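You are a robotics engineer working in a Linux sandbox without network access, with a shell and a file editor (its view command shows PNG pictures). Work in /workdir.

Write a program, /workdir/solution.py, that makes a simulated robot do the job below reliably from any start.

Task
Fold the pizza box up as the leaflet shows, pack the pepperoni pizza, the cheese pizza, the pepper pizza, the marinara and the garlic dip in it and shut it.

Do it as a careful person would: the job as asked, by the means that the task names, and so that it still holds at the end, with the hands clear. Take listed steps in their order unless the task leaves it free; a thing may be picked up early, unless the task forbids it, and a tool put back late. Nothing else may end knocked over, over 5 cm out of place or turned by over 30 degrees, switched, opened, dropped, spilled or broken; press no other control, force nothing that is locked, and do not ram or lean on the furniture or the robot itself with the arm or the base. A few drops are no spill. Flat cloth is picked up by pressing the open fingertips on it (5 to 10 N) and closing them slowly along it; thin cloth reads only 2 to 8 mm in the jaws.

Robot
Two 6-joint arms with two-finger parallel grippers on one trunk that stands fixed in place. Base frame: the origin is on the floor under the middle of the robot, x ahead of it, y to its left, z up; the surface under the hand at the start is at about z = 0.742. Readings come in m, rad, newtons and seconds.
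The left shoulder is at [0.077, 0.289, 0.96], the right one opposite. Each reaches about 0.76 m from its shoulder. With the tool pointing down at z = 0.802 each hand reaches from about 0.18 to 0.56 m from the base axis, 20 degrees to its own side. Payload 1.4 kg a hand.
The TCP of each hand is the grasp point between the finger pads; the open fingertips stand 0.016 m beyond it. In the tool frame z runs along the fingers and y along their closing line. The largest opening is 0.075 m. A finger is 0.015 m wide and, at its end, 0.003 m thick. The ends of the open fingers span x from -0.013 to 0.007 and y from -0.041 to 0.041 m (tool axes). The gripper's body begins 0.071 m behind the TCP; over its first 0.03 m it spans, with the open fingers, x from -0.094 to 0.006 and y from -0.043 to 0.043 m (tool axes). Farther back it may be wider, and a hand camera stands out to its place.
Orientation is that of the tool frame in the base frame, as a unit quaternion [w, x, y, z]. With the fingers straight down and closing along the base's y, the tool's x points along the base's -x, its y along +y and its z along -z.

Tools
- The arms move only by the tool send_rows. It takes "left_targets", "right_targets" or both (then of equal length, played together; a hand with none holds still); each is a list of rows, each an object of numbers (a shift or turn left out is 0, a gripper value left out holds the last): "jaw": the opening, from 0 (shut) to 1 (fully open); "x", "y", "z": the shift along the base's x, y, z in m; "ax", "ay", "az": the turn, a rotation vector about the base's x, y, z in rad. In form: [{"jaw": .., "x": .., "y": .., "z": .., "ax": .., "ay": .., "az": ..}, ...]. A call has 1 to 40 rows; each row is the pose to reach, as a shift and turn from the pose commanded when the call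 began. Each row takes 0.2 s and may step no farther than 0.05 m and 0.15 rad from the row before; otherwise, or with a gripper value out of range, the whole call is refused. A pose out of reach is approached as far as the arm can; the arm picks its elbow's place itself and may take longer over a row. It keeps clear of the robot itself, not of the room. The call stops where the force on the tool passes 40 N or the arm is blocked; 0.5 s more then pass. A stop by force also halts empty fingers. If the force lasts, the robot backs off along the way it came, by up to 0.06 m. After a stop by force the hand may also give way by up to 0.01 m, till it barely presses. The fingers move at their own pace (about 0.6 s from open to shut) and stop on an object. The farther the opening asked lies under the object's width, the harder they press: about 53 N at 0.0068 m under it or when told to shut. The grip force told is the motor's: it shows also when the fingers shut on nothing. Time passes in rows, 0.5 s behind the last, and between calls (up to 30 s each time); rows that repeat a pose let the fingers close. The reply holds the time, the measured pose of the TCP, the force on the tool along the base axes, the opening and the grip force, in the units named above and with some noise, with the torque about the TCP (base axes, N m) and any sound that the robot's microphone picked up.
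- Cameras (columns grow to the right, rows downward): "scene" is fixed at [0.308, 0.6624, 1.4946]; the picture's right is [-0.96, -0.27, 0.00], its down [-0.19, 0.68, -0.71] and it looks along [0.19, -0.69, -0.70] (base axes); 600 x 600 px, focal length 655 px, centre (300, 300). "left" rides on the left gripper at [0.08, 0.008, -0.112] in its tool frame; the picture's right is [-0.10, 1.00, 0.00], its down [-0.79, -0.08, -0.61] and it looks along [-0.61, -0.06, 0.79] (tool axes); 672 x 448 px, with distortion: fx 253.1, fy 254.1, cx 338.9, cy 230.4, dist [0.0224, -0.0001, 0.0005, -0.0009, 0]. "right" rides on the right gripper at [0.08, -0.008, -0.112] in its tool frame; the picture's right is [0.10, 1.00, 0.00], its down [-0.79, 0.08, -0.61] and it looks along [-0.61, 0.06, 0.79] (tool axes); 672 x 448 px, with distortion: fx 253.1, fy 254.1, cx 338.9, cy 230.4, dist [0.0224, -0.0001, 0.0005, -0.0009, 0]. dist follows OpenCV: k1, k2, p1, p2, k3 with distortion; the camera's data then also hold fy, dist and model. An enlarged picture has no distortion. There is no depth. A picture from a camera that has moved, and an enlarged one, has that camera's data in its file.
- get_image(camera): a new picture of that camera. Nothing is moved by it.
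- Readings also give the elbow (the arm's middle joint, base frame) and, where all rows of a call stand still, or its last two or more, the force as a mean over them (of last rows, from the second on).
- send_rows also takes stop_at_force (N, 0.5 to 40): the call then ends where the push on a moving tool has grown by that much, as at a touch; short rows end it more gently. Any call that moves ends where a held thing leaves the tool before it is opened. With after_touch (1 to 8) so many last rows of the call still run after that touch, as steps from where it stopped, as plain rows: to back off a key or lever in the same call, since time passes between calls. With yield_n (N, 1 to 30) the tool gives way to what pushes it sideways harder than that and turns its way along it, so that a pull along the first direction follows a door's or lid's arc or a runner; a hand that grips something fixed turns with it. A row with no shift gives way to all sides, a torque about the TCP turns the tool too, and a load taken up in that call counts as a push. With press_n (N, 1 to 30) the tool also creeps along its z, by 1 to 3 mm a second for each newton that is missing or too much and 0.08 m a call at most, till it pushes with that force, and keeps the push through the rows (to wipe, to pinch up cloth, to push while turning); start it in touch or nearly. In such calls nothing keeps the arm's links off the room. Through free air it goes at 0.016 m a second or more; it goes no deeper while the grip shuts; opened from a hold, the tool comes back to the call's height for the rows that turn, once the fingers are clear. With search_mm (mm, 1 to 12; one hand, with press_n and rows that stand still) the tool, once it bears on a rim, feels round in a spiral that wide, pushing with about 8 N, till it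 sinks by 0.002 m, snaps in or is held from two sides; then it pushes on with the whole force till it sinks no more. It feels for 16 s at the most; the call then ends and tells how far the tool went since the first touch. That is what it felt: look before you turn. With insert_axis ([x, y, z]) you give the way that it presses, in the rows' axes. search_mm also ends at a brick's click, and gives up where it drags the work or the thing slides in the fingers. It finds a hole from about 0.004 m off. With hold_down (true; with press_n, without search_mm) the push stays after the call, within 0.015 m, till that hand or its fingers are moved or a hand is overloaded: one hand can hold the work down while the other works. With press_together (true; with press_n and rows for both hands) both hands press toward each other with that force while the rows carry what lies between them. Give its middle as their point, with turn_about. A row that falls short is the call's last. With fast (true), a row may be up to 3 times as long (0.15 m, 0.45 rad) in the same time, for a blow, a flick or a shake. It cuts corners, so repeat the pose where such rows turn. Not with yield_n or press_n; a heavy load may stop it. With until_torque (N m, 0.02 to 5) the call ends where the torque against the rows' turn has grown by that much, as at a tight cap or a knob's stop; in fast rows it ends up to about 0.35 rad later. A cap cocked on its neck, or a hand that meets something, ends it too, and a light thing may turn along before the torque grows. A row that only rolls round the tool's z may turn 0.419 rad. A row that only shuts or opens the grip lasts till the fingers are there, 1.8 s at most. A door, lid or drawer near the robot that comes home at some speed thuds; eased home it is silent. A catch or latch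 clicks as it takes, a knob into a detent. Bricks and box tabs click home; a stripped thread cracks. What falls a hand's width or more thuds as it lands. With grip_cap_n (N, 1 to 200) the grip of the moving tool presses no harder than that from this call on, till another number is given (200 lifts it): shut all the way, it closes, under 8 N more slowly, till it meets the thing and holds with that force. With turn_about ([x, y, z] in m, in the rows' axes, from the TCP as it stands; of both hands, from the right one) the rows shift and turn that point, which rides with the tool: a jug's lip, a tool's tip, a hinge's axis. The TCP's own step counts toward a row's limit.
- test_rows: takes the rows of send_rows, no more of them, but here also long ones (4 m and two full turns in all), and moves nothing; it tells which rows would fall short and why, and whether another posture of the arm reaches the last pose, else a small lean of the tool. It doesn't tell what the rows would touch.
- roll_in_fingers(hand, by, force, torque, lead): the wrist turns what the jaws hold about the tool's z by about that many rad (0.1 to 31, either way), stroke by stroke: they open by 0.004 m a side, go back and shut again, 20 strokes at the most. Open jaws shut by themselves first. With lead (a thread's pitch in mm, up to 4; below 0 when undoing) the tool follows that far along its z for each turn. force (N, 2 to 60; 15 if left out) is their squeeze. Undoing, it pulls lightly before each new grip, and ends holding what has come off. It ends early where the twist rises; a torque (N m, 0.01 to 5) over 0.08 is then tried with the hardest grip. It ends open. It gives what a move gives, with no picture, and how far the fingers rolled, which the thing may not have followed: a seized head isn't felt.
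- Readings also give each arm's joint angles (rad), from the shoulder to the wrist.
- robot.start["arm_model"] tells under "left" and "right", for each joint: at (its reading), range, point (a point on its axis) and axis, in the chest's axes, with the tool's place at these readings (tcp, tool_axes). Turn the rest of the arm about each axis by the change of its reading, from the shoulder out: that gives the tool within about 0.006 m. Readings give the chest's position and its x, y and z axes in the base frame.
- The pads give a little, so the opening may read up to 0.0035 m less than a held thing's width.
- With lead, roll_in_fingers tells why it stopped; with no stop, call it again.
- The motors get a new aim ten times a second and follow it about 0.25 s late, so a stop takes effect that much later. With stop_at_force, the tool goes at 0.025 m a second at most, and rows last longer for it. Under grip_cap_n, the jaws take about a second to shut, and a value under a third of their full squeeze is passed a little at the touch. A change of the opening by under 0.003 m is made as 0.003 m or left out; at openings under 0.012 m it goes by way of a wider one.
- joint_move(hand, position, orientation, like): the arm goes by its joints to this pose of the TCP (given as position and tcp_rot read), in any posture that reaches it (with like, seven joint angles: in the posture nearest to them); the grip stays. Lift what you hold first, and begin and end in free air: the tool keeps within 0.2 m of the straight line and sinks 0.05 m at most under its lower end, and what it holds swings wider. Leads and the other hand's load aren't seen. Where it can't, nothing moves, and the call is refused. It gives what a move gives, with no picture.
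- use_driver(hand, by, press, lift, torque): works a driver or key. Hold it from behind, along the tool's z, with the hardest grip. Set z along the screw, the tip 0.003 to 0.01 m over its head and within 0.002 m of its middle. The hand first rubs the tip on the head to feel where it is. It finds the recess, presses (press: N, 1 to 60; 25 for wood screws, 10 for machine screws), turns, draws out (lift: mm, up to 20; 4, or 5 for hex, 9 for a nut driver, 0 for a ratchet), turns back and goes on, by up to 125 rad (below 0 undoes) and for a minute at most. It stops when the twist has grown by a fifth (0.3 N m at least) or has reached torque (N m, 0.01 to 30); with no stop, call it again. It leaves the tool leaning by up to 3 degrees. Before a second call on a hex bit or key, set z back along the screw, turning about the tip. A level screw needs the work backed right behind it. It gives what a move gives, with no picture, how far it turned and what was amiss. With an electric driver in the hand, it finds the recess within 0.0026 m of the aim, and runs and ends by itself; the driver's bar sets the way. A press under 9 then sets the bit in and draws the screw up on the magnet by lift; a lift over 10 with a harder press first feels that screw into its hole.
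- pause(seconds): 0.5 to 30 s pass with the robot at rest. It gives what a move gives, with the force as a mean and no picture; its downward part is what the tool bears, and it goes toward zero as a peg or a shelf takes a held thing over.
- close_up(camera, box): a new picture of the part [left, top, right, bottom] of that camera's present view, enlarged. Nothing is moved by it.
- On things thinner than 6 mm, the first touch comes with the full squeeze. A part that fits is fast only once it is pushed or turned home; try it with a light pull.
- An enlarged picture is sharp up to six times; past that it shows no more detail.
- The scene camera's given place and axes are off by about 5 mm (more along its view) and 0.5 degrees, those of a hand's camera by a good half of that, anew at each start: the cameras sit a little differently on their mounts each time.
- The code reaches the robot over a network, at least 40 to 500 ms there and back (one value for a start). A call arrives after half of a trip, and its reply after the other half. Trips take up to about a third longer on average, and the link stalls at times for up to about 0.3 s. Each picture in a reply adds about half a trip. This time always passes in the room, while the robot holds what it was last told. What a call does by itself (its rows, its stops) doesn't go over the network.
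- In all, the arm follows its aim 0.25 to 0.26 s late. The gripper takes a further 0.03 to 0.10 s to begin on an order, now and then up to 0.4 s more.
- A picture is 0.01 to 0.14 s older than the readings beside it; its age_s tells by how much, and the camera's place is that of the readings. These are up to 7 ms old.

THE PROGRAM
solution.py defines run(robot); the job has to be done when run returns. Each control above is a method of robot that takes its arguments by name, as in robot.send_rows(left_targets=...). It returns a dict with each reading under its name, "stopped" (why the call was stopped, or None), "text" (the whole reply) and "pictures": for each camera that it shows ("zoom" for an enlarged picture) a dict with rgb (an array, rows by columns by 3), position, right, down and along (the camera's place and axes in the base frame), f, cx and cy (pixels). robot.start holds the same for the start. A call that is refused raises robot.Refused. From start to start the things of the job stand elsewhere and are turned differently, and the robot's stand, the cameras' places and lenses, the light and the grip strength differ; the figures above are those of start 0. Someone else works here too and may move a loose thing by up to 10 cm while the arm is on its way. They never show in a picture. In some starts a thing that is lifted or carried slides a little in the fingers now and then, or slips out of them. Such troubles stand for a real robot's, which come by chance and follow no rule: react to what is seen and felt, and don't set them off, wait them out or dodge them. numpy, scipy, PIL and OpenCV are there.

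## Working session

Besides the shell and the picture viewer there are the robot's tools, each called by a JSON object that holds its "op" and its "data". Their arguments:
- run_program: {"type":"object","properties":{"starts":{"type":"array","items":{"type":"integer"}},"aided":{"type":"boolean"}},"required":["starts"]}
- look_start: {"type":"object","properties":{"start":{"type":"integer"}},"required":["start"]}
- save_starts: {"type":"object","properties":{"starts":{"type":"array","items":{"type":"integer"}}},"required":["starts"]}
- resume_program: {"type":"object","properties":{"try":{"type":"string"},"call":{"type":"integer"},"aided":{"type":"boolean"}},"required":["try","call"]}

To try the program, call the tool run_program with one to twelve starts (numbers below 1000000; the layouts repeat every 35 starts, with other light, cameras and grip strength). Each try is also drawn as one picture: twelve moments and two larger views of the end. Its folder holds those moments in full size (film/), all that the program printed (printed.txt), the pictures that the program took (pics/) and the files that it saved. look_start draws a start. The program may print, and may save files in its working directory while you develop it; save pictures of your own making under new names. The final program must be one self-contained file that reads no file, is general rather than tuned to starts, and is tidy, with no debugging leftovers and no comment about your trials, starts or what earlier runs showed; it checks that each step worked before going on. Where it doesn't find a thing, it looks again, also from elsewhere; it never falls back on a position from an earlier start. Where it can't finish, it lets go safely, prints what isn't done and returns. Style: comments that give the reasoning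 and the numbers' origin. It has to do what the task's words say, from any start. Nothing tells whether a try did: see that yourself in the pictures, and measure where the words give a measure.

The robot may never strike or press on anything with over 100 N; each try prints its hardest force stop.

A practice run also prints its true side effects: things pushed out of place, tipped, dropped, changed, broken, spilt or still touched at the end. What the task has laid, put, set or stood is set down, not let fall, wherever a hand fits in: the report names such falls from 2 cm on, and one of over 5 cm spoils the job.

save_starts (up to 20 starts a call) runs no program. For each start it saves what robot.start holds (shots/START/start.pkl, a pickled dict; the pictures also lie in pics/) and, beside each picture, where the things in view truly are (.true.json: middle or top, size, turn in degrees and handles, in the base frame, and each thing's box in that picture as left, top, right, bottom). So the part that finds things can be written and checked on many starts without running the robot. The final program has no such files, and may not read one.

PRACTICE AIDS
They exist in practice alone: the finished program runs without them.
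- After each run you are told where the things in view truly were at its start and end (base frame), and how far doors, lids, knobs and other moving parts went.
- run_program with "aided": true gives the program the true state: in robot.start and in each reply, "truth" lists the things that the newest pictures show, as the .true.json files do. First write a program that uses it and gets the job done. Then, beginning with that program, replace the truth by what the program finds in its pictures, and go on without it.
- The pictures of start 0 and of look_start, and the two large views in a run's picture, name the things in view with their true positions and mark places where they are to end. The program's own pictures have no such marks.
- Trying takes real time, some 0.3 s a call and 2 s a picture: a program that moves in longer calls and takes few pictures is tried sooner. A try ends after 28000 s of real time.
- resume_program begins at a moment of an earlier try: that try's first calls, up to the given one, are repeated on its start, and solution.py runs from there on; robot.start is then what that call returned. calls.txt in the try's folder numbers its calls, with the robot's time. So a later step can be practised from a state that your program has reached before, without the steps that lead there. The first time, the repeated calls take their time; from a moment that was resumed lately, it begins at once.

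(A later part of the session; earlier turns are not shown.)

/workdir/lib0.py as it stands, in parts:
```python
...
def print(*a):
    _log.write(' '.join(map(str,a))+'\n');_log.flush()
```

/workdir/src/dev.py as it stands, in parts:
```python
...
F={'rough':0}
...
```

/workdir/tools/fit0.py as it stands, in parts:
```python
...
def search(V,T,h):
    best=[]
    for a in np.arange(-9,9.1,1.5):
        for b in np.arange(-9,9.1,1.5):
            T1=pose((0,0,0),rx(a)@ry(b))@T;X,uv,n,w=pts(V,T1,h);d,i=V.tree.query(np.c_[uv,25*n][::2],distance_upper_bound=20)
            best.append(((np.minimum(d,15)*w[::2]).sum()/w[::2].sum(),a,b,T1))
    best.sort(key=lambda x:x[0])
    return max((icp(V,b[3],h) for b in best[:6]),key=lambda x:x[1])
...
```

{"op": "run_program", "data": {"starts": [175,105,12,20,25,176,111,77,144], "aided": true}}

```text
start 175: the program ran to its end; ended at 450 s after 136 calls; force stops 1, the hardest at 40 N; side effects: none; picture: runs/105_start175/film.png
truly, at the start (base frame, m): pizza box middle [0.313, -0.191, 0.741], turned -96.0 degrees; pepperoni pizza middle [0.594, 0.025, 0.757], turned -93.0 degrees; pizza box inside top [0.315, -0.191, 0.742], turned -96.0 degrees; cheese pizza middle [0.521, 0.03, 0.757], turned -91.0 degrees; pepper pizza middle [0.447, 0.034, 0.757], turned -94.0 degrees; marinara middle [0.377, 0.079, 0.758], turned -94.0 degrees; garlic dip middle [0.372, -0.001, 0.758], turned -94.0 degrees; pizza box left side middle [0.325, -0.075, 0.741], turned to 0.0 degrees (shut 90.0, open 0.0); pizza box front wall middle [0.213, -0.18, 0.741], turned to -0.0 degrees (shut 90.0, open 0.0); pizza box left front ear middle [0.223, -0.065, 0.741], turned to -0.0 degrees (shut 90.0, open 0.0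); pizza box wall top middle [0.185, -0.177, 0.741], turned to -0.0 degrees (shut 90.0, open 0.0); pizza box back wall middle [0.414, -0.201, 0.741], turned to -0.0 degrees (shut 90.0, open 0.0); pizza box left back ear middle [0.425, -0.085, 0.741], turned to 0.0 degrees (shut 90.0, open 0.0); pizza box inner wall middle [0.158, -0.175, 0.741], turned to -0.0 degrees (shut 90.0, open 0.0); pizza box right side middle [0.302, -0.306, 0.741], turned to 0.0 degrees (shut 90.0, open 0.0); orange t-shirt middle [0.44, 0.286, 0.766], its own corners (two of the hem, then the upper outer ends) [[0.457, 0.229, 0.745], [0.414, 0.259, 0.741], [0.474, 0.292, 0.74], [0.295, 0.299, 0.746]], the middle of its top edge [0.406, 0.329, 0.741], 20% lying open
truly, at the end (base frame, m): pizza box middle [0.391, -0.201, 0.741], turned -95.0 degrees; pepperoni pizza middle [0.595, 0.026, 0.757], turned -94.0 degrees; pizza box inside top [0.393, -0.201, 0.742], turned -95.0 degrees; cheese pizza middle [0.521, 0.031, 0.757], turned -92.0 degrees; pepper pizza middle [0.447, 0.037, 0.757], turned -95.0 degrees; marinara middle [0.379, 0.083, 0.758], turned -94.0 degrees; garlic dip middle [0.372, 0.003, 0.758], turned -94.0 degrees; pizza box right side middle [0.383, -0.292, 0.765], turned to 89.4 degrees (shut 90.0, open 0.0); pizza box left side middle [0.399, -0.11, 0.765], turned to 90.4 degrees (shut 90.0, open 0.0); pizza box right back ear middle [0.481, -0.309, 0.765], turned to -17.2 degrees (shut 90.0, open 0.0); pizza box back wall middle [0.492, -0.21, 0.741], turned to -0.1 degrees (shut 90.0, open 0.0); pizza box left back ear middle [0.497, -0.106, 0.765], turned to -27.3 degrees (shut 90.0, open 0.0); orange t-shirt middle [0.44, 0.286, 0.766], its own corners (two of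 the hem, then the upper outer ends) [[0.457, 0.229, 0.745], [0.414, 0.259, 0.741], [0.474, 0.292, 0.74], [0.295, 0.299, 0.746]], the middle of its top edge [0.406, 0.329, 0.741], 20% lying open; pizza box right front ear middle [0.281, -0.291, 0.765], turned to -16.8 degrees (shut 90.0, open 0.0); pizza box front wall middle [0.29, -0.192, 0.741], turned to 0.1 degrees (shut 90.0, open 0.0); pizza box left front ear middle [0.301, -0.088, 0.765], turned to -26.9 degrees (shut 90.0, open 0.0)
truly, parts that move: pizza box left side turns from 90 (shut) to 0 (open) degrees: 0 at the start, 0 to 153.6 on the way, 90.4 at the end; pizza box front wall turns from 90 (shut) to 0 (open) degrees: -0 at the start, -0.6 to 0.3 on the way, 0.1 at the end; pizza box left front ear turns from 90 (shut) to 0 (open) degrees: -0 at the start, -49.8 to -0 on the way, -26.9 at the end; pizza box wall top turns from 90 (shut) to 0 (open) degrees: -0 at the start, -0 to -0 on the way, -0 at the end; pizza box back wall turns from 90 (shut) to 0 (open) degrees: -0 at the start, -0.1 to 0.6 on the way, -0.1 at the end; pizza box left back ear turns from 90 (shut) to 0 (open) degrees: 0 at the start, -50.2 to 0 on the way, -27.3 at the end; pizza box inner wall turns from 90 (shut) to 0 (open) degrees: -0 at the start, -0 to -0 on the way, -0 at the end; pizza box right side turns from 90 (shut) to 0 (open) degrees: 0 at the start, 0 to 149.4 on the way, 89.4 at the end

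start 105: the program ran to its end; ended at 446 s after 132 calls; force stops 0; side effects: none; picture: runs/105_start105/film.png
truly, at the start (base frame, m): pizza box middle [0.313, -0.191, 0.741], turned -96.0 degrees; pepperoni pizza middle [0.594, 0.025, 0.757], turned -93.0 degrees; pizza box inside top [0.315, -0.191, 0.743], turned -96.0 degrees; cheese pizza middle [0.521, 0.03, 0.757], turned -91.0 degrees; pepper pizza middle [0.447, 0.034, 0.757], turned -94.0 degrees; marinara middle [0.377, 0.079, 0.758], turned -94.0 degrees; garlic dip middle [0.372, -0.001, 0.758], turned -94.0 degrees; pizza box back wall middle [0.414, -0.201, 0.741], turned to -0.0 degrees (shut 90.0, open 0.0); pizza box right side middle [0.302, -0.306, 0.741], turned to 0.0 degrees (shut 90.0, open 0.0); pizza box left side middle [0.325, -0.075, 0.741], turned to 0.0 degrees (shut 90.0, open 0.0); pizza box front wall middle [0.213, -0.18, 0.741], turned to -0.0 degrees (shut 90.0, open 0.0); pizza box right back ear middle [0.402, -0.316, 0.741], turned to 0.0 degrees (shut 90.0, open 0.0); pizza box left back ear middle [0.425, -0.085, 0.741], turned to 0.0 degrees (shut 90.0, open 0.0); pizza box wall top middle [0.185, -0.177, 0.741], turned to -0.0 degrees (shut 90.0, open 0.0); pizza box lid middle [0.51, -0.211, 0.741], turned to 0.0 degrees (shut 90.0, open 0.0); pizza box right front ear middle [0.2, -0.296, 0.741], turned to -0.0 degrees (shut 90.0, open 0.0)
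truly, at the end (base frame, m): pizza box middle [0.403, -0.195, 0.741], turned -96.0 degrees; pepperoni pizza middle [0.595, 0.026, 0.757], turned -94.0 degrees; pizza box inside top [0.404, -0.195, 0.743], turned -96.0 degrees; cheese pizza middle [0.521, 0.032, 0.757], turned -92.0 degrees; pepper pizza middle [0.447, 0.038, 0.757], turned -95.0 degrees; marinara middle [0.379, 0.084, 0.758], turned -95.0 degrees; garlic dip middle [0.372, 0.004, 0.758], turned -95.0 degrees; pizza box right side middle [0.394, -0.286, 0.766], turned to 90.6 degrees (shut 90.0, open 0.0); pizza box left side middle [0.412, -0.105, 0.766], turned to 91.6 degrees (shut 90.0, open 0.0); pizza box right back ear middle [0.491, -0.306, 0.766], turned to -22.2 degrees (shut 90.0, open 0.0); pizza box back wall middle [0.503, -0.205, 0.741], turned to -0.0 degrees (shut 90.0, open 0.0); pizza box left back ear middle [0.51, -0.1, 0.766], turned to -30.3 degrees (shut 90.0, open 0.0); orange t-shirt middle [0.44, 0.286, 0.766], its own corners (two of the hem, then the upper outer ends) [[0.457, 0.229, 0.745], [0.414, 0.259, 0.741], [0.474, 0.292, 0.741], [0.295, 0.299, 0.747]], the middle of its top edge [0.406, 0.329, 0.741], 20% lying open; pizza box right front ear middle [0.293, -0.287, 0.766], turned to -21.9 degrees (shut 90.0, open 0.0); pizza box front wall middle [0.302, -0.185, 0.741], turned to 0.1 degrees (shut 90.0, open 0.0); pizza box left front ear middle [0.315, -0.08, 0.766], turned to -29.9 degrees (shut 90.0, open 0.0)
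truly, parts that move: pizza box back wall turns from 90 (shut) to 0 (open) degrees: -0 at the start, -0.1 to 0.3 on the way, -0 at the end; pizza box right side turns from 90 (shut) to 0 (open) degrees: 0 at the start, 0 to 151.4 on the way, 90.6 at the end; pizza box left side turns from 90 (shut) to 0 (open) degrees: 0 at the start, 0 to 155 on the way, 91.6 at the end; pizza box front wall turns from 90 (shut) to 0 (open) degrees: -0 at the start, -0 to 0.4 on the way, 0.1 at the end; pizza box right back ear turns from 90 (shut) to 0 (open) degrees: 0 at the start, -42.1 to 0.4 on the way, -22.2 at the end; pizza box left back ear turns from 90 (shut) to 0 (open) degrees: 0 at the start, -55.1 to 0 on the way, -30.3 at the end; pizza box wall top turns from 90 (shut) to 0 (open) degrees: -0 at the start, -0 to -0 on the way, -0 at the end; pizza box lid turns from 90 (shut) to 0 (open) degrees: 0 at the start, 0 to 0.1 on the way, 0 at the end

start 12: the program ran to its end; ended at 428 s after 110 calls; force stops 0; side effects: none; picture: runs/105_start12/film.png
truly, at the start (base frame, m): pizza box middle [0.35, -0.038, 0.739], turned -97.0 degrees; pepperoni pizza middle [0.585, 0.218, 0.755], turned -84.0 degrees; pizza box inside top [0.351, -0.038, 0.74], turned -97.0 degrees; cheese pizza middle [0.511, 0.211, 0.755], turned -82.0 degrees; pepper pizza middle [0.437, 0.204, 0.755], turned -85.0 degrees; marinara middle [0.362, 0.237, 0.756], turned -85.0 degrees; garlic dip middle [0.369, 0.157, 0.756], turned -85.0 degrees; pizza box front wall middle [0.249, -0.025, 0.739], turned to -0.0 degrees (shut 90.0, open 0.0); pizza box wall top middle [0.221, -0.022, 0.739], turned to -0.0 degrees (shut 90.0, open 0.0); pizza box inner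 wall middle [0.194, -0.018, 0.739], turned to -0.0 degrees (shut 90.0, open 0.0); pizza box right front ear middle [0.234, -0.14, 0.739], turned to -0.0 degrees (shut 90.0, open 0.0); wooden serving board middle [0.47, 0.207, 0.741], turned -85.0 degrees; pizza box right side middle [0.336, -0.153, 0.739], turned to 0.0 degrees (shut 90.0, open 0.0); orange t-shirt middle [0.35, 0.442, 0.764], its own corners (two of the hem, then the upper outer ends) [[0.378, 0.389, 0.743], [0.329, 0.41, 0.739], [0.383, 0.454, 0.739], [0.205, 0.426, 0.745]], the middle of its top edge [0.308, 0.478, 0.739], 20% lying open; pizza box left front ear middle [0.262, 0.09, 0.739], turned to -0.0 degrees (shut 90.0, open 0.0); pizza box left side middle [0.364, 0.078, 0.739], turned to 0.0 degrees (shut 90.0, open 0.0)
truly, at the end (base frame, m): pizza box middle [0.355, -0.024, 0.739], turned -96.0 degrees; pepperoni pizza middle [0.585, 0.218, 0.755], turned -84.0 degrees; pizza box inside top [0.357, -0.024, 0.741], turned -96.0 degrees; cheese pizza middle [0.511, 0.211, 0.755], turned -82.0 degrees; pepper pizza middle [0.437, 0.204, 0.755], turned -85.0 degrees; marinara middle [0.362, 0.237, 0.756], turned -85.0 degrees; garlic dip middle [0.369, 0.158, 0.756], turned -85.0 degrees; pizza box left back ear middle [0.462, 0.07, 0.764], turned to -29.7 degrees (shut 90.0, open 0.0); pizza box left side middle [0.364, 0.066, 0.764], turned to 92.0 degrees (shut 90.0, open 0.0); pizza box back wall middle [0.456, -0.034, 0.739], turned to -0.4 degrees (shut 90.0, open 0.0); folded orange t-shirt middle [0.397, -0.325, 0.769], turned -83.0 degrees; folded orange t-shirt middle [0.395, -0.333, 0.748], turned -86.0 degrees; pizza box left front ear middle [0.267, 0.09, 0.764], turned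 to -29.2 degrees (shut 90.0, open 0.0); pizza box left lid wing middle [0.565, 0.062, 0.739], turned to 0.8 degrees (shut 90.0, open 0.0); pizza box right side middle [0.346, -0.114, 0.764], turned to 91.6 degrees (shut 90.0, open 0.0); pizza box lid middle [0.551, -0.043, 0.739], turned to 0.3 degrees (shut 90.0, open 0.0)
truly, parts that move: pizza box front wall turns from 90 (shut) to 0 (open) degrees: -0 at the start, -0 to 0.5 on the way, 0.3 at the end; pizza box wall top turns from 90 (shut) to 0 (open) degrees: -0 at the start, -0 to -0 on the way, -0 at the end; pizza box inner wall turns from 90 (shut) to 0 (open) degrees: -0 at the start, -0 to -0 on the way, -0 at the end; pizza box right front ear turns from 90 (shut) to 0 (open) degrees: -0 at the start, -48.2 to 0.2 on the way, -26 at the end; pizza box right side turns from 90 (shut) to 0 (open) degrees: 0 at the start, 0 to 153.2 on the way, 91.6 at the end; pizza box left front ear turns from 90 (shut) to 0 (open) degrees: -0 at the start, -53.7 to -0 on the way, -29.2 at the end; pizza box left side turns from 90 (shut) to 0 (open) degrees: 0 at the start, 0 to 154.7 on the way, 92 at the end; pizza box right back ear turns from 90 (shut) to 0 (open) degrees: 0 at the start, -48.7 to 0.4 on the way, -26.4 at the end

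start 20: the program ran to its end; ended at 530 s after 141 calls; force stops 0; side effects: none; picture: runs/105_start20/film.png
truly, at the start (base frame, m): pizza box middle [0.262, -0.199, 0.749], turned -111.0 degrees; pepperoni pizza middle [0.561, 0.005, 0.765], turned -94.0 degrees; pizza box inside top [0.264, -0.2, 0.75], turned -111.0 degrees; cheese pizza middle [0.487, 0.012, 0.765], turned -92.0 degrees; pepper pizza middle [0.413, 0.018, 0.765], turned -95.0 degrees; marinara middle [0.345, 0.064, 0.766], turned -95.0 degrees; garlic dip middle [0.338, -0.016, 0.766], turned -95.0 degrees; orange t-shirt middle [0.37, 0.267, 0.774], its own corners (two of the hem, then the upper outer ends) [[0.388, 0.21, 0.753], [0.344, 0.24, 0.749], [0.405, 0.274, 0.748], [0.225, 0.279, 0.754]], the middle of its top edge [0.336, 0.31, 0.749], 20% lying open; wooden serving board middle [0.446, 0.015, 0.751], turned -95.0 degrees; pizza box left front ear middle [0.208, -0.054, 0.749], turned to -0.0 degrees (shut 90.0, open 0.0); pizza box left side middle [0.304, -0.091, 0.749], turned to 0.0 degrees (shut 90.0, open 0.0); pizza box back wall middle [0.356, -0.236, 0.749], turned to -0.0 degrees (shut 90.0, open 0.0); pizza box front wall middle [0.168, -0.162, 0.749], turned to -0.0 degrees (shut 90.0, open 0.0); pizza box left back ear middle [0.398, -0.127, 0.749], turned to 0.0 degrees (shut 90.0, open 0.0); pizza box wall top middle [0.142, -0.152, 0.749], turned to -0.0 degrees (shut 90.0, open 0.0); pizza box right side middle [0.22, -0.307, 0.749], turned to 0.0 degrees (shut 90.0, open 0.0)
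truly, at the end (base frame, m): pizza box middle [0.399, -0.231, 0.749], turned -98.0 degrees; pepperoni pizza middle [0.561, 0.005, 0.765], turned -94.0 degrees; pizza box inside top [0.401, -0.231, 0.75], turned -98.0 degrees; cheese pizza middle [0.487, 0.012, 0.765], turned -92.0 degrees; pepper pizza middle [0.413, 0.019, 0.765], turned -95.0 degrees; marinara middle [0.345, 0.065, 0.766], turned -95.0 degrees; garlic dip middle [0.338, -0.015, 0.766], turned -95.0 degrees; pizza box right side middle [0.387, -0.322, 0.773], turned to 89.7 degrees (shut 90.0, open 0.0); pizza box right back ear middle [0.484, -0.343, 0.773], turned to -18.3 degrees (shut 90.0, open 0.0); pizza box left side middle [0.411, -0.139, 0.773], turned to 88.4 degrees (shut 90.0, open 0.0); pizza box back wall middle [0.5, -0.244, 0.749], turned to 0.0 degrees (shut 90.0, open 0.0); orange t-shirt middle [0.37, 0.267, 0.774], its own corners (two of the hem, then the upper outer ends) [[0.388, 0.21, 0.753], [0.344, 0.24, 0.749], [0.405, 0.274, 0.748], [0.225, 0.279, 0.754]], the middle of its top edge [0.336, 0.31, 0.749], 20% lying open; pizza box left back ear middle [0.511, -0.142, 0.773], turned to -21.6 degrees (shut 90.0, open 0.0); pizza box right front ear middle [0.286, -0.317, 0.773], turned to -17.9 degrees (shut 90.0, open 0.0); pizza box front wall middle [0.299, -0.217, 0.749], turned to 0.0 degrees (shut 90.0, open 0.0); pizza box left front ear middle [0.313, -0.116, 0.773], turned to -21.2 degrees (shut 90.0, open 0.0)
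truly, parts that move: pizza box left front ear turns from 90 (shut) to 0 (open) degrees: -0 at the start, -43.2 to -0 on the way, -21.2 at the end; pizza box left side turns from 90 (shut) to 0 (open) degrees: 0 at the start, 0 to 152 on the way, 88.4 at the end; pizza box back wall turns from 90 (shut) to 0 (open) degrees: -0 at the start, -0.3 to 0.3 on the way, 0 at the end; pizza box front wall turns from 90 (shut) to 0 (open) degrees: -0 at the start, -0 to 0.3 on the way, 0 at the end; pizza box left back ear turns from 90 (shut) to 0 (open) degrees: 0 at the start, -43.6 to 0 on the way, -21.6 at the end; pizza box wall top turns from 90 (shut) to 0 (open) degrees: -0 at the start, -0 to -0 on the way, -0 at the end; pizza box right side turns from 90 (shut) to 0 (open) degrees: 0 at the start, 0 to 150 on the way, 89.7 at the end; pizza box right back ear turns from 90 (shut) to 0 (open) degrees: 0 at the start, -36.3 to 0.3 on the way, -18.3 at the end

start 25: the program ran to its end; ended at 540 s after 165 calls; force stops 0; side effects: none; picture: runs/105_start25/film.png
truly, at the start (base frame, m): pizza box middle [0.305, -0.141, 0.748], turned -87.0 degrees; pepperoni pizza middle [0.556, 0.114, 0.764], turned -84.0 degrees; pizza box inside top [0.307, -0.141, 0.749], turned -87.0 degrees; cheese pizza middle [0.482, 0.107, 0.764], turned -82.0 degrees; pepper pizza middle [0.408, 0.1, 0.764], turned -85.0 degrees; marinara middle [0.333, 0.133, 0.765], turned -84.0 degrees; garlic dip middle [0.341, 0.053, 0.765], turned -84.0 degrees; pizza box left side middle [0.298, -0.025, 0.748], turned to 0.0 degrees (shut 90.0, open 0.0); pizza box front wall middle [0.204, -0.147, 0.748], turned to -0.0 degrees (shut 90.0, open 0.0); pizza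 box left front ear middle [0.196, -0.032, 0.748], turned to -0.0 degrees (shut 90.0, open 0.0); pizza box wall top middle [0.176, -0.149, 0.748], turned to -0.0 degrees (shut 90.0, open 0.0); pizza box inner wall middle [0.149, -0.151, 0.748], turned to -0.0 degrees (shut 90.0, open 0.0); wooden serving board middle [0.441, 0.103, 0.75], turned -84.0 degrees; pizza box left back ear middle [0.399, -0.02, 0.748], turned to 0.0 degrees (shut 90.0, open 0.0); pizza box back wall middle [0.406, -0.135, 0.748], turned to -0.0 degrees (shut 90.0, open 0.0); orange t-shirt middle [0.321, 0.337, 0.773], its own corners (two of the hem, then the upper outer ends) [[0.349, 0.284, 0.752], [0.3, 0.306, 0.748], [0.353, 0.35, 0.747], [0.176, 0.322, 0.754]], the middle of its top edge [0.279, 0.373, 0.748], 20% lying open
truly, at the end (base frame, m): pizza box middle [0.398, -0.129, 0.748], turned -86.0 degrees; pepperoni pizza middle [0.556, 0.117, 0.764], turned -86.0 degrees; pizza box inside top [0.4, -0.129, 0.749], turned -86.0 degrees; cheese pizza middle [0.482, 0.112, 0.764], turned -84.0 degrees; pepper pizza middle [0.408, 0.108, 0.764], turned -87.0 degrees; marinara middle [0.334, 0.143, 0.765], turned -86.0 degrees; garlic dip middle [0.339, 0.063, 0.765], turned -86.0 degrees; orange t-shirt middle [0.321, 0.337, 0.773], its own corners (two of the hem, then the upper outer ends) [[0.349, 0.284, 0.752], [0.3, 0.306, 0.748], [0.353, 0.35, 0.747], [0.176, 0.322, 0.754]], the middle of its top edge [0.279, 0.373, 0.748], 20% lying open; pizza box left side middle [0.392, -0.038, 0.773], turned to 90.3 degrees (shut 90.0, open 0.0); pizza box right side middle [0.404, -0.22, 0.773], turned to 88.9 degrees (shut 90.0, open 0.0); pizza box back wall middle [0.499, -0.122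, 0.748], turned to 0.0 degrees (shut 90.0, open 0.0); pizza box left back ear middle [0.489, -0.019, 0.772], turned to -27.1 degrees (shut 90.0, open 0.0); pizza box right back ear middle [0.504, -0.221, 0.772], turned to -15.0 degrees (shut 90.0, open 0.0); pizza box front wall middle [0.297, -0.135, 0.748], turned to -0.0 degrees (shut 90.0, open 0.0); pizza box left front ear middle [0.292, -0.031, 0.773], turned to -26.6 degrees (shut 90.0, open 0.0); pizza box right front ear middle [0.304, -0.235, 0.772], turned to -14.7 degrees (shut 90.0, open 0.0)
truly, parts that move: pizza box left side turns from 90 (shut) to 0 (open) degrees: 0 at the start, 0 to 153.6 on the way, 90.3 at the end; pizza box front wall turns from 90 (shut) to 0 (open) degrees: -0 at the start, -0 to 0.8 on the way, -0 at the end; pizza box left front ear turns from 90 (shut) to 0 (open) degrees: -0 at the start, -49.6 to -0 on the way, -26.6 at the end; pizza box wall top turns from 90 (shut) to 0 (open) degrees: -0 at the start, -0 to -0 on the way, -0 at the end; pizza box inner wall turns from 90 (shut) to 0 (open) degrees: -0 at the start, -0 to -0 on the way, -0 at the end; pizza box left back ear turns from 90 (shut) to 0 (open) degrees: 0 at the start, -50 to 0 on the way, -27.1 at the end; pizza box back wall turns from 90 (shut) to 0 (open) degrees: -0 at the start, -0.1 to 0.1 on the way, 0 at the end; pizza box right side turns from 90 (shut) to 0 (open) degrees: 0 at the start, 0 to 148.8 on the way, 88.9 at the end

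start 176: the program ran to its end; ended at 415 s after 111 calls; force stops 0; side effects: none; picture: runs/105_start176/film.png
truly, at the start (base frame, m): pizza box middle [0.388, -0.152, 0.736], turned -93.0 degrees; pepperoni pizza middle [0.556, 0.12, 0.752], turned -90.0 degrees; pizza box inside top [0.389, -0.152, 0.738], turned -93.0 degrees; cheese pizza middle [0.482, 0.121, 0.752], turned -88.0 degrees; pepper pizza middle [0.408, 0.122, 0.752], turned -91.0 degrees; marinara middle [0.337, 0.164, 0.753], turned -91.0 degrees; garlic dip middle [0.335, 0.084, 0.753], turned -91.0 degrees; wooden serving board middle [0.441, 0.122, 0.739], turned -91.0 degrees; pizza box front wall middle [0.287, -0.147, 0.736], turned to -0.0 degrees (shut 90.0, open 0.0); orange t-shirt middle [0.348, 0.368, 0.761], its own corners (two of the hem, then the upper outer ends) [[0.37, 0.313, 0.74], [0.324, 0.339, 0.736], [0.382, 0.377, 0.736], [0.202, 0.369, 0.742]], the middle of its top edge [0.31, 0.409, 0.736], 20% lying open; pizza box left front ear middle [0.291, -0.031, 0.736], turned to -0.0 degrees (shut 90.0, open 0.0); pizza box wall top middle [0.259, -0.146, 0.736], turned to -0.0 degrees (shut 90.0, open 0.0); pizza box left side middle [0.394, -0.036, 0.736], turned to 0.0 degrees (shut 90.0, open 0.0); pizza box inner wall middle [0.231, -0.144, 0.736], turned to 0.0 degrees (shut 90.0, open 0.0); yo-yo middle [0.553, 0.25, 0.751], turned -91.0 degrees; pizza box right front ear middle [0.28, -0.263, 0.736], turned to -0.0 degrees (shut 90.0, open 0.0)
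truly, at the end (base frame, m): pizza box middle [0.395, -0.148, 0.736], turned -95.0 degrees; pepperoni pizza middle [0.556, 0.12, 0.752], turned -90.0 degrees; pizza box inside top [0.397, -0.148, 0.738], turned -95.0 degrees; cheese pizza middle [0.482, 0.121, 0.752], turned -88.0 degrees; pepper pizza middle [0.408, 0.122, 0.752], turned -91.0 degrees; marinara middle [0.337, 0.164, 0.753], turned -91.0 degrees; garlic dip middle [0.335, 0.084, 0.753], turned -91.0 degrees; orange t-shirt middle [0.348, 0.368, 0.761], its own corners (two of the hem, then the upper outer ends) [[0.37, 0.313, 0.74], [0.324, 0.339, 0.736], [0.382, 0.377, 0.736], [0.202, 0.369, 0.742]], the middle of its top edge [0.31, 0.409, 0.736], 20% lying open; pizza box right side middle [0.387, -0.238, 0.761], turned to 90.7 degrees (shut 90.0, open 0.0); pizza box left side middle [0.403, -0.057, 0.761], turned to 92.2 degrees (shut 90.0, open 0.0); pizza box right back ear middle [0.484, -0.257, 0.761], turned to -22.5 degrees (shut 90.0, open 0.0); pizza box back wall middle [0.496, -0.156, 0.736], turned to -0.0 degrees (shut 90.0, open 0.0); pizza box left back ear middle [0.5, -0.052, 0.761], turned to -30.9 degrees (shut 90.0, open 0.0); pizza box right front ear middle [0.286, -0.241, 0.761], turned to -22.2 degrees (shut 90.0, open 0.0); pizza box front wall middle [0.294, -0.139, 0.736], turned to 0.0 degrees (shut 90.0, open 0.0); pizza box left front ear middle [0.306, -0.034, 0.761], turned to -30.4 degrees (shut 90.0, open 0.0)
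truly, parts that move: pizza box front wall turns from 90 (shut) to 0 (open) degrees: -0 at the start, -0 to 0.1 on the way, 0 at the end; pizza box left front ear turns from 90 (shut) to 0 (open) degrees: -0 at the start, -55.6 to -0 on the way, -30.4 at the end; pizza box wall top turns from 90 (shut) to 0 (open) degrees: -0 at the start, -0 to -0 on the way, -0 at the end; pizza box left side turns from 90 (shut) to 0 (open) degrees: 0 at the start, 0 to 155.3 on the way, 92.2 at the end; pizza box inner wall turns from 90 (shut) to 0 (open) degrees: 0 at the start, 0 to 0 on the way, -0 at the end; pizza box right front ear turns from 90 (shut) to 0 (open) degrees: -0 at the start, -42.5 to 0.1 on the way, -22.2 at the end; pizza box right side turns from 90 (shut) to 0 (open) degrees: 0 at the start, 0 to 151.7 on the way, 90.7 at the end; pizza box right back ear turns from 90 (shut) to 0 (open) degrees: 0 at the start, -43 to 0 on the way, -22.5 at the end

start 111: the program ran to its end; ended at 482 s after 133 calls; force stops 0; side effects: none; picture: runs/105_start111/film.png
truly, at the start (base frame, m): pizza box middle [0.375, -0.102, 0.745], turned -97.0 degrees; pepperoni pizza middle [0.534, 0.157, 0.761], turned -84.0 degrees; pizza box inside top [0.377, -0.102, 0.746], turned -97.0 degrees; cheese pizza middle [0.46, 0.15, 0.761], turned -82.0 degrees; pepper pizza middle [0.387, 0.144, 0.761], turned -85.0 degrees; marinara middle [0.311, 0.178, 0.762], turned -85.0 degrees; garlic dip middle [0.318, 0.098, 0.762], turned -85.0 degrees; wooden serving board middle [0.42, 0.147, 0.747], turned -85.0 degrees; pizza box front wall middle [0.274, -0.09, 0.745], turned to -0.0 degrees (shut 90.0, open 0.0); pizza box wall top middle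 [0.247, -0.087, 0.745], turned to -0.0 degrees (shut 90.0, open 0.0); pizza box inner wall middle [0.22, -0.083, 0.745], turned to 0.0 degrees (shut 90.0, open 0.0); pizza box left front ear middle [0.287, 0.025, 0.745], turned to -0.0 degrees (shut 90.0, open 0.0); pizza box left side middle [0.389, 0.013, 0.745], turned to 0.0 degrees (shut 90.0, open 0.0); pizza box right front ear middle [0.259, -0.205, 0.745], turned to -0.0 degrees (shut 90.0, open 0.0); orange t-shirt middle [0.316, 0.389, 0.77], its own corners (two of the hem, then the upper outer ends) [[0.342, 0.335, 0.749], [0.294, 0.359, 0.745], [0.349, 0.4, 0.744], [0.17, 0.38, 0.75]], the middle of its top edge [0.276, 0.427, 0.745], 20% lying open; yo-yo middle [0.529, 0.286, 0.759], turned -87.0 degrees
truly, at the end (base frame, m): pizza box middle [0.409, -0.11, 0.745], turned -88.0 degrees; pepperoni pizza middle [0.534, 0.157, 0.761], turned -84.0 degrees; pizza box inside top [0.411, -0.11, 0.746], turned -88.0 degrees; cheese pizza middle [0.46, 0.151, 0.761], turned -82.0 degrees; pepper pizza middle [0.387, 0.144, 0.761], turned -85.0 degrees; marinara middle [0.311, 0.178, 0.762], turned -85.0 degrees; garlic dip middle [0.318, 0.098, 0.762], turned -85.0 degrees; orange t-shirt middle [0.316, 0.389, 0.77], its own corners (two of the hem, then the upper outer ends) [[0.342, 0.335, 0.749], [0.294, 0.359, 0.745], [0.349, 0.4, 0.744], [0.17, 0.38, 0.75]], the middle of its top edge [0.276, 0.427, 0.745], 20% lying open; pizza box right side middle [0.411, -0.201, 0.769], turned to 89.8 degrees (shut 90.0, open 0.0); pizza box left side middle [0.406, -0.019, 0.769], turned to 91.0 degrees (shut 90.0, open 0.0); pizza box back wall middle [0.51, -0.107, 0.745], turned to -0.0 degrees (shut 90.0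, open 0.0); pizza box right back ear middle [0.511, -0.208, 0.769], turned to -19.2 degrees (shut 90.0, open 0.0); pizza box left back ear middle [0.503, -0.002, 0.769], turned to -31.0 degrees (shut 90.0, open 0.0); pizza box front wall middle [0.308, -0.113, 0.745], turned to -0.0 degrees (shut 90.0, open 0.0); pizza box right front ear middle [0.311, -0.214, 0.769], turned to -18.8 degrees (shut 90.0, open 0.0); pizza box left front ear middle [0.308, -0.007, 0.769], turned to -30.4 degrees (shut 90.0, open 0.0)
truly, parts that move: pizza box front wall turns from 90 (shut) to 0 (open) degrees: -0 at the start, -0 to 0.1 on the way, -0 at the end; pizza box wall top turns from 90 (shut) to 0 (open) degrees: -0 at the start, -0 to -0 on the way, 0 at the end; pizza box inner wall turns from 90 (shut) to 0 (open) degrees: 0 at the start, 0 to 0 on the way, 0 at the end; pizza box left front ear turns from 90 (shut) to 0 (open) degrees: -0 at the start, -58.1 to 0.1 on the way, -30.4 at the end; pizza box left side turns from 90 (shut) to 0 (open) degrees: 0 at the start, 0 to 156.2 on the way, 91 at the end; pizza box right front ear turns from 90 (shut) to 0 (open) degrees: -0 at the start, -36.5 to -0 on the way, -18.8 at the end; pizza box right side turns from 90 (shut) to 0 (open) degrees: 0 at the start, 0 to 150.1 on the way, 89.8 at the end; pizza box right back ear turns from 90 (shut) to 0 (open) degrees: 0 at the start, -37 to 0.1 on the way, -19.2 at the end

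start 77: the program ran to its end; ended at 472 s after 127 calls; force stops 0; side effects: none; picture: runs/105_start77/film.png
truly, at the start (base frame, m): pizza box middle [0.356, -0.136, 0.732], turned -105.0 degrees; pepperoni pizza middle [0.659, 0.075, 0.748], turned -93.0 degrees; pizza box inside top [0.358, -0.137, 0.733], turned -105.0 degrees; cheese pizza middle [0.586, 0.08, 0.748], turned -91.0 degrees; pepper pizza middle [0.512, 0.086, 0.748], turned -94.0 degrees; marinara middle [0.443, 0.131, 0.749], turned -94.0 degrees; garlic dip middle [0.437, 0.051, 0.749], turned -94.0 degrees; pizza box back wall middle [0.454, -0.163, 0.732], turned to -0.0 degrees (shut 90.0, open 0.0); pizza box right side middle [0.325, -0.248, 0.732], turned to 0.0 degrees (shut 90.0, open 0.0); pizza box front wall middle [0.259, -0.109, 0.732], turned to -0.0 degrees (shut 90.0, open 0.0); pizza box left side middle [0.387, -0.024, 0.732], turned to 0.0 degrees (shut 90.0, open 0.0); pizza box wall top middle [0.232, -0.102, 0.732], turned to -0.0 degrees (shut 90.0, open 0.0); pizza box right back ear middle [0.423, -0.275, 0.732], turned to 0.0 degrees (shut 90.0, open 0.0); pizza box right front ear middle [0.227, -0.221, 0.732], turned to -0.0 degrees (shut 90.0, open 0.0); pizza box left back ear middle [0.484, -0.051, 0.732], turned to 0.0 degrees (shut 90.0, open 0.0); pizza box inner wall middle [0.206, -0.095, 0.732], turned to -0.0 degrees (shut 90.0, open 0.0)
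truly, at the end (base frame, m): pizza box middle [0.388, -0.149, 0.732], turned -97.0 degrees; pepperoni pizza middle [0.66, 0.076, 0.748], turned -94.0 degrees; pizza box inside top [0.39, -0.149, 0.733], turned -97.0 degrees; cheese pizza middle [0.586, 0.082, 0.748], turned -92.0 degrees; pepper pizza middle [0.512, 0.087, 0.748], turned -95.0 degrees; marinara middle [0.444, 0.133, 0.749], turned -95.0 degrees; garlic dip middle [0.437, 0.053, 0.749], turned -95.0 degrees; pizza box right side middle [0.376, -0.239, 0.756], turned to 90.2 degrees (shut 90.0, open 0.0); pizza box right back ear middle [0.473, -0.262, 0.756], turned to -20.9 degrees (shut 90.0, open 0.0); pizza box left side middle [0.4, -0.058, 0.756], turned to 90.3 degrees (shut 90.0, open 0.0); pizza box back wall middle [0.489, -0.162, 0.732], turned to 0.1 degrees (shut 90.0, open 0.0); pizza box left back ear middle [0.498, -0.058, 0.756], turned to -26.5 degrees (shut 90.0, open 0.0); pizza box right front ear middle [0.275, -0.237, 0.756], turned to -20.5 degrees (shut 90.0, open 0.0); pizza box front wall middle [0.288, -0.136, 0.732], turned to 0.1 degrees (shut 90.0, open 0.0); orange t-shirt middle [0.473, 0.335, 0.757], its own corners (two of the hem, then the upper outer ends) [[0.491, 0.278, 0.736], [0.447, 0.308, 0.732], [0.507, 0.341, 0.731], [0.327, 0.346, 0.737]], the middle of its top edge [0.438, 0.378, 0.732], 20% lying open; pizza box left front ear middle [0.303, -0.033, 0.756], turned to -26.1 degrees (shut 90.0, open 0.0)
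truly, parts that move: pizza box back wall turns from 90 (shut) to 0 (open) degrees: -0 at the start, -0.1 to 0.4 on the way, 0.1 at the end; pizza box right side turns from 90 (shut) to 0 (open) degrees: 0 at the start, 0 to 150.8 on the way, 90.2 at the end; pizza box front wall turns from 90 (shut) to 0 (open) degrees: -0 at the start, -0 to 0.3 on the way, 0.1 at the end; pizza box left side turns from 90 (shut) to 0 (open) degrees: 0 at the start, 0 to 153.3 on the way, 90.3 at the end; pizza box wall top turns from 90 (shut) to 0 (open) degrees: -0 at the start, -0 to -0 on the way, -0 at the end; pizza box right back ear turns from 90 (shut) to 0 (open) degrees: 0 at the start, -39.8 to 0.1 on the way, -20.9 at the end; pizza box right front ear turns from 90 (shut) to 0 (open) degrees: -0 at the start, -39.3 to 0.2 on the way, -20.5 at the end; pizza box left back ear turns from 90 (shut) to 0 (open) degrees: 0 at the start, -49 to 0 on the way, -26.5 at the end

start 144: the program ran to its end; ended at 456 s after 132 calls; force stops 1, the hardest at 43 N; side effects: none; picture: runs/105_start144/film.png
truly, at the start (base frame, m): pizza box middle [0.402, -0.183, 0.75], turned -87.0 degrees; pepperoni pizza middle [0.569, 0.097, 0.766], turned -85.0 degrees; pizza box inside top [0.404, -0.183, 0.752], turned -87.0 degrees; cheese pizza middle [0.495, 0.091, 0.766], turned -83.0 degrees; pepper pizza middle [0.421, 0.085, 0.766], turned -86.0 degrees; marinara middle [0.346, 0.12, 0.767], turned -86.0 degrees; garlic dip middle [0.353, 0.04, 0.767], turned -86.0 degrees; orange t-shirt middle [0.35, 0.327, 0.775], its own corners (two of the hem, then the upper outer ends) [[0.378, 0.275, 0.754], [0.329, 0.296, 0.75], [0.382, 0.34, 0.75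], [0.205, 0.311, 0.756]], the middle of its top edge [0.307, 0.363, 0.75], 20% lying open; pizza box left front ear middle [0.294, -0.072, 0.75], turned to -0.0 degrees (shut 90.0, open 0.0); pizza box inner wall middle [0.246, -0.191, 0.75], turned to 0.0 degrees (shut 90.0, open 0.0); pizza box wall top middle [0.273, -0.19, 0.75], turned to -0.0 degrees (shut 90.0, open 0.0); pizza box front wall middle [0.301, -0.188, 0.75], turned to -0.0 degrees (shut 90.0, open 0.0); pizza box left side middle [0.396, -0.067, 0.75], turned to 0.0 degrees (shut 90.0, open 0.0); pizza box right front ear middle [0.305, -0.304, 0.75], turned to -0.0 degrees (shut 90.0, open 0.0); pizza box left back ear middle [0.497, -0.063, 0.75], turned to 0.0 degrees (shut 90.0, open 0.0); crayons middle [0.547, 0.339, 0.759], turned -78.0 degrees
truly, at the end (base frame, m): pizza box middle [0.401, -0.184, 0.75], turned -88.0 degrees; pepperoni pizza middle [0.569, 0.097, 0.766], turned -85.0 degrees; pizza box inside top [0.402, -0.184, 0.752], turned -88.0 degrees; cheese pizza middle [0.495, 0.091, 0.766], turned -83.0 degrees; pepper pizza middle [0.421, 0.085, 0.766], turned -86.0 degrees; marinara middle [0.346, 0.12, 0.767], turned -86.0 degrees; garlic dip middle [0.353, 0.04, 0.767], turned -86.0 degrees; orange t-shirt middle [0.35, 0.327, 0.775], its own corners (two of the hem, then the upper outer ends) [[0.378, 0.275, 0.754], [0.329, 0.296, 0.75], [0.382, 0.34, 0.75], [0.205, 0.311, 0.756]], the middle of its top edge [0.307, 0.363, 0.75], 20% lying open; pizza box left side middle [0.398, -0.093, 0.775], turned to 91.2 degrees (shut 90.0, open 0.0); pizza box right side middle [0.403, -0.276, 0.775], turned to 88.3 degrees (shut 90.0, open 0.0); pizza box back wall middle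 [0.502, -0.181, 0.75], turned to -0.0 degrees (shut 90.0, open 0.0); pizza box left back ear middle [0.495, -0.077, 0.775], turned to -27.4 degrees (shut 90.0, open 0.0); pizza box right back ear middle [0.504, -0.28, 0.775], turned to -13.3 degrees (shut 90.0, open 0.0); pizza box front wall middle [0.299, -0.188, 0.75], turned to 0.0 degrees (shut 90.0, open 0.0); pizza box left front ear middle [0.298, -0.083, 0.775], turned to -26.9 degrees (shut 90.0, open 0.0); pizza box right front ear middle [0.302, -0.286, 0.775], turned to -13.2 degrees (shut 90.0, open 0.0)
truly, parts that move: pizza box left front ear turns from 90 (shut) to 0 (open) degrees: -0 at the start, -50 to -0 on the way, -26.9 at the end; pizza box inner wall turns from 90 (shut) to 0 (open) degrees: 0 at the start, 0 to 0 on the way, -0 at the end; pizza box wall top turns from 90 (shut) to 0 (open) degrees: -0 at the start, -0 to -0 on the way, -0 at the end; pizza box front wall turns from 90 (shut) to 0 (open) degrees: -0 at the start, -0 to 0.2 on the way, 0 at the end; pizza box left side turns from 90 (shut) to 0 (open) degrees: 0 at the start, 0 to 153.7 on the way, 91.2 at the end; pizza box right front ear turns from 90 (shut) to 0 (open) degrees: -0 at the start, -27.8 to 0.1 on the way, -13.2 at the end; pizza box left back ear turns from 90 (shut) to 0 (open) degrees: 0 at the start, -50.5 to 0 on the way, -27.4 at the end; pizza box right side turns from 90 (shut) to 0 (open) degrees: 0 at the start, -0.1 to 147.8 on the way, 88.3 at the end
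Trouble when trying to fold the right side up: stopped in row 8 (right hand): the force on the tool passed its limit at 43 N (the readings are from after the stop); the commanded pose is now the measured one
```

```bash
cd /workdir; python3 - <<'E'
import glob,re
for f in sorted(glob.glob('runs/105_start*/log.txt')):
    out=[]
    for l in open(f):
        m=re.match(r'#(\d+) (felt|pressed) (\w) tip \[(.*?)\] err \[(.*?)\].*F \[(.*?)\]',l)
        if m:
            e=list(map(float,m[5].split()));F=list(map(float,m[6].split()));t=list(map(float,m[4].split()))
            out.append(('| '+('L' if t[1]>0 else 'R')+f' f{e[2]:.1f}' if m[2]=='felt' else f'p{e[2]:.1f} y{e[1]:.0f} F{F[2]:.0f}'))
        m=re.match(r'#\d+ lifted.* ([LR]=\d+)',l)
        if m: out.append(m[1])
        if l.startswith('TROUBLE'): out.append('STOP'+re.search(r'row \d+',l)[0]+'@'+re.search(r'at (\d+) N',l)[1])
    print(f.split('/')[1][9:],' '.join(out))
E
```

```text
105 | L f9.4 p0.2 y2 F30 L=34 | L f1.9 p-0.7 y0 F29 L=51 | R f2.6 p-0.3 y-3 F30 R=35 | R f1.3 p-1.1 y-2 F29 R=54
111 | L f1.0 p-4.5 y2 F26 L=30 | L f0.2 p-5.1 y1 F27 L=44 | R f2.2 p-1.7 y-4 F25 R=13 | R f1.2 p-3.1 y-3 F26 R=45 | R f2.7 p-1.5 y-4 F27 R=56
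12 | L f1.1 p-4.2 y5 F27 L=33 | L f0.5 p-5.1 y4 F27 L=50 | R f2.4 p-2.0 y-7 F32 R=36 | R f1.2 p-2.3 y-4 F32 R=55
144 | L f3.3 p0.9 y3 F31 L=34 | L f2.0 p0.4 y2 F30 L=50 | R f3.0 STOProw 8@43 | R f2.4 p1.1 y1 F30 R=17 | R f4.6 p2.4 y-0 F29 R=53
175 | L f9.0 p-0.3 y1 F29 L=32 | L f1.9 p-0.3 y0 F29 L=52 | R f3.0 p0.1 y-2 F30 R=36 | R f1.4 p-1.0 y-2 F30 R=26
176 | L f2.4 p-1.7 y1 F28 L=14 | L f1.2 p-2.3 y2 F29 L=48 | R f2.4 p-4.3 y-2 F31 R=36 | R f1.1 p-1.7 y-3 F30 R=53
20 | L f2.6 p0.4 y3 F28 L=31 | L f1.5 p-0.3 y0 F31 L=50 | L f3.7 p1.1 y1 F31 L=66 | R f2.7 p0.1 y-3 F30 R=36 | R f1.5 p-0.4 y-2 F30 R=55
25 | L f9.5 p-0.8 y1 F28 L=16 | L f2.0 p-1.0 y2 F25 L=49 | L f4.0 p0.5 y3 F30 L=62 | R f2.2 p-1.6 y-3 F28 R=35 | R f1.2 p-2.6 y-1 F28 R=53
77 | L f9.6 p-0.1 y2 F29 L=34 | L f1.4 p-0.7 y1 F29 L=52 | R f2.5 p-0.2 y-5 F34 R=35 | R f1.4 p-0.9 y-4 F32 R=51
```

```bash
cd /workdir && sed -n '/MARK 1/,$p' runs/105_start175/log.txt | cut -c1-210; echo ----; sed -n '/MARK 1/,/JOB/p' runs/105_start144/log.txt | cut -c1-200; grep -c TEXT runs/105_start175/log.txt
```

```text
MARK 1 call 82 t 283.80
chose right 0.2 slide_path (left (35 50 0 0 23 0) (400 -197 739)) None
#88 work [0. 0. 0.] r tip [118.7  99.6  27.4] err [-0.  -1.2  0.9] rot [-0.1 -0.  -0.2] F [-1.   0.3  0. ] gap 2.2/52.7 T L=91 box=(399 -200 741 y-6 t0)
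chose right 13.1 prise_path (right 27 0 0 180 4 1) None
#95 felt r tip [  -0.8 -110.     1.9] err [-0.8 -0.9  3. ] rot [-0.3  0.2 -0.4] F [-0.7  1.8 10. ] gap 74.6/0.1 
#96 pressed r tip [  -1.9 -111.6   -1.1] err [-1.9 -2.5  0.1] rot [-2.3  0.2 -0.6] F [-0.3  2.7 30.3] gap 74.4/0.0 
#99 lifted r tip [  -0.5 -106.4   12.7] err [-0.5 -4.7 -3.8] rot [-1.9  0.3 -0.3] F [-1.  -2.8 26.3] gap 49.3/6.6 T R=36
  look 102_right q=0.94  T L=90 R=17 box=(399 -199 741 y-6 t0)
chose right 10.1 prise_path (right 27 0 0 180 3 1) None
#108 felt r tip [   0.3 -110.3    0.8] err [ 0.3 -1.2  1.4] rot [-0.3  0.1 -0.5] F [-0.7  1.8  9.7] gap 74.1/0.0 
#109 pressed r tip [  -1.7 -111.4   -1.6] err [-1.7 -2.3 -1. ] rot [-1.3  0.2 -0.5] F [ 0.4  0.5 30.5] gap 74.1/0.0 
  TEXT stopped (right hand): the force on the tool passed its limit at 40 N (the readings are from after the stop); the commanded pose is now the measured one
#112 lifted r tip [  -4.1 -110.1   19.1] err [-4.1 -8.5  2.6] rot [-3.   1.2 -0.1] F [0.5 0.6 0.4] gap 48.2/0.1 T R=26 box=(400 -196 741 y-6 t0)
  look 115_right q=0.96  T box=(397 -202 741 y-6 t0)
chose right 22.7 fold_path (right (-50 50 20 180 14 64) 152 {rbe:-22 rfe:-22} None 0) None
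#131 over r tip [ 52.  -58.1  28. ] err [-2.7  1.1 10.8] rot [-0.4  0.3 -0.6] F [-3.7 -2.3  6.4] gap 3.7/53.1 T R=142 rbe=-9 rfe=-9 box=(395 -197 743 y-6 t2)
#132 set r tip [ 52.4 -56.   23.5] err [-2.4  3.1  6.2] rot [-0.1 -0.  -0.6] F [-1.3 -1.6  2.5] gap 2.2/52.8 T R=149 rbe=-34 rfe=-33 box=(395 -197 743 y-6 t1)
  look 135_right q=0.94  T R=89 rbe=-17 rfe=-17 box=(391 -201 741 y-5 t0)
JOB fold the right side up #0 -> 88
MARK 2 call 136 t 449.50
----
MARK 1 call 69 t 247.70
chose right 14.3 prise_path (right 27 0 0 180 4 1) None
#77 felt r tip [   3.4 -107.7    1.8] err [3.4 1.4 3. ] rot [-0.3 -0.4  0.1] F [-1.2  6.8 22.7] gap 74.1/0.0 
  TEXT stopped in row 8 (right hand): the force on the tool passed its limit at 43 N (the readings are from after the stop); the commanded pose is now the measured one
TROUBLE fold the right side up stopped in row 8 (right hand): the force on the tool passed its limit at 43 N (the readings are from after the stop); the commanded pose is now the measured one
JOB fold the right side up #0 -> 1
1
```

```bash
cd /workdir && grep -h "TEXT stopped" runs/0[7-9]*_start*/log.txt runs/1*_start*/log.txt | grep -v "in row" | cut -c1-110 | sed 's/[0-9]\+/N/g' | sort | uniq -c; grep -n "wait(" src/[0-9]*.py | cut -c1-120; grep -H -B2 "TEXT stopped (" runs/0[7-9]*_start*/log.txt runs/10[0-4]_start*/log.txt | cut -c1-150 | head -20
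```

```text
      1   TEXT stopped (left hand): the force on the tool passed its limit at N N (the readings are from after the st
     11   TEXT stopped (right hand): the force on the tool passed its limit at N N (the readings are from after the s
src/08_motion.py:435:    def wait(self, seconds):
src/09_fold.py:170:    cell.wait(SETTING)
src/09_fold.py:222:    cell.wait(SETTING)
src/09_fold.py:292:    cell.wait(hold)
src/10_front.py:59:    cell.wait(SETTING)
src/10_front.py:125:    cell.wait(SETTING)
src/11_lid.py:38:    cell.wait(SETTING)
src/11_lid.py:136:        cell.wait(SETTING)
src/11_lid.py:173:        cell.wait(SETTING)
src/11_lid.py:193:        cell.wait(2 * SETTING)
src/11_lid.py:214:    cell.wait(2 * SETTING)
runs/077_start12/log.txt-  look 117_right q=0.97 E dbox=[-0.7  1.8 -0.4  0.8] T R=17 box=(400 -43 739 y-8 t0)
runs/077_start12/log.txt-chose right 8.9 prise_path (right 27 0 0 180 3) None
runs/077_start12/log.txt:  TEXT stopped (right hand): the force on the tool passed its limit at 40 N (the readings are from after the stop); the comma
--
runs/087_start40/log.txt-  look 240_right q=0.77/0.89front,inner,top E top=1?(1) inner=3?(1) lid=0(6) lf=0(-4) dbox=[-6.8 -3.  -1.8  0.2] T inner=0 lf
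runs/087_start40/log.txt-#245 over r tip [-114.     0.1   29.3] err [ 1.6  0.1 -0.5] rot [-0.1 -0.1 -0.5] F [-2.1 -0.6  3.8] gap 2.2/23.2 T front=0 in
runs/087_start40/log.txt:  TEXT stopped (left hand): the force on the tool passed its limit at 40 N (the readings are from after the stop); the comman
--
runs/093_start105/log.txt-chose right 0.0 prise_path (left 27 0 0 0 4) None
runs/093_start105/log.txt-  look 030_right q=0.96 E dbox=[-3.8 -0.3 -1.4  0. ] 
runs/093_start105/log.txt:  TEXT stopped (right hand): the force on the tool passed its limit at 40 N (the readings are from after the stop); the comm
--
runs/093_start108/log.txt-  look 086_right q=0.96  T R=18 box=(403 -100 743 y1 t0)
runs/093_start108/log.txt-chose right 8.8 prise_path (right 27 0 0 180 3) None
runs/093_start108/log.txt:  TEXT stopped (right hand): the force on the tool passed its limit at 40 N (the readings are from after the stop); the comm
--
runs/093_start109/log.txt-  look 087_right q=0.94  T R=18 box=(402 -182 741 y2 t0)
runs/093_start109/log.txt-chose right 11.7 prise_path (right 27 0 0 180 5) None
runs/093_start109/log.txt:  TEXT stopped (right hand): the force on the tool passed its limit at 40 N (the readings are from after the stop); the comm
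--
```

```bash
cd /workdir && ./fin && rm -rf old/src_v22 && cp -r src old/src_v22 && cp solution.py old/final_v22.py && grep -n -E "DEV|note\(|show\(|snap\(|pickle|open\(|truth" solution.py; diff old/final_v21.py solution.py; for n in 210 200 217 150 151 156 159 161 164 167 169 174; do ls -d runs/*_start$n shots/$n 2>/dev/null; done; echo checked
```

```text
  2560  16814 133745 solution.py
1478a1479,1497
> def make_way(cell, hand, name, over, pressed):
>     """Feel whether the outer fingertip lands on a thing right beside a flap. If so, push that aside and tell.
> 
>     Under the full load the fingertip would slip off the thing and strike the table.
>     """
>     belief = cell.belief
>     cell.move(hand, [over, blend(over, pressed, 0.25)], speed=50, rest=1)
>     if -cell.arms[hand].lag()[2] < 5.5:    # the table itself holds the dipped hand 2 mm high
>         return False
>     outward = (belief.box @ crease_frame(name))[:3, 1]
>     way = [over._replace(tool=pose(out * outward + (0, 0, up)) @ over.tool)
>            for out, up in ((0, 16), (-13, 16), (-13, 4), (9, 3), (0, 8), (0, 25))]
>     cell.settle(hand, way[:2])
>     cell.move(hand, way[2:], speed=30, rest=1)
>     belief.box_may_slide(3)
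>     belief.see_box(cell.picture(hand))
>     return True
> 
> 
1487a1507,1509
>     if name in HANDS and make_way(cell, hand, name, *down):    # the blank is widest at its side walls
>         near, down, catch, lift, leave = make()
>         cell.settle(hand, near[1:])
checked
```

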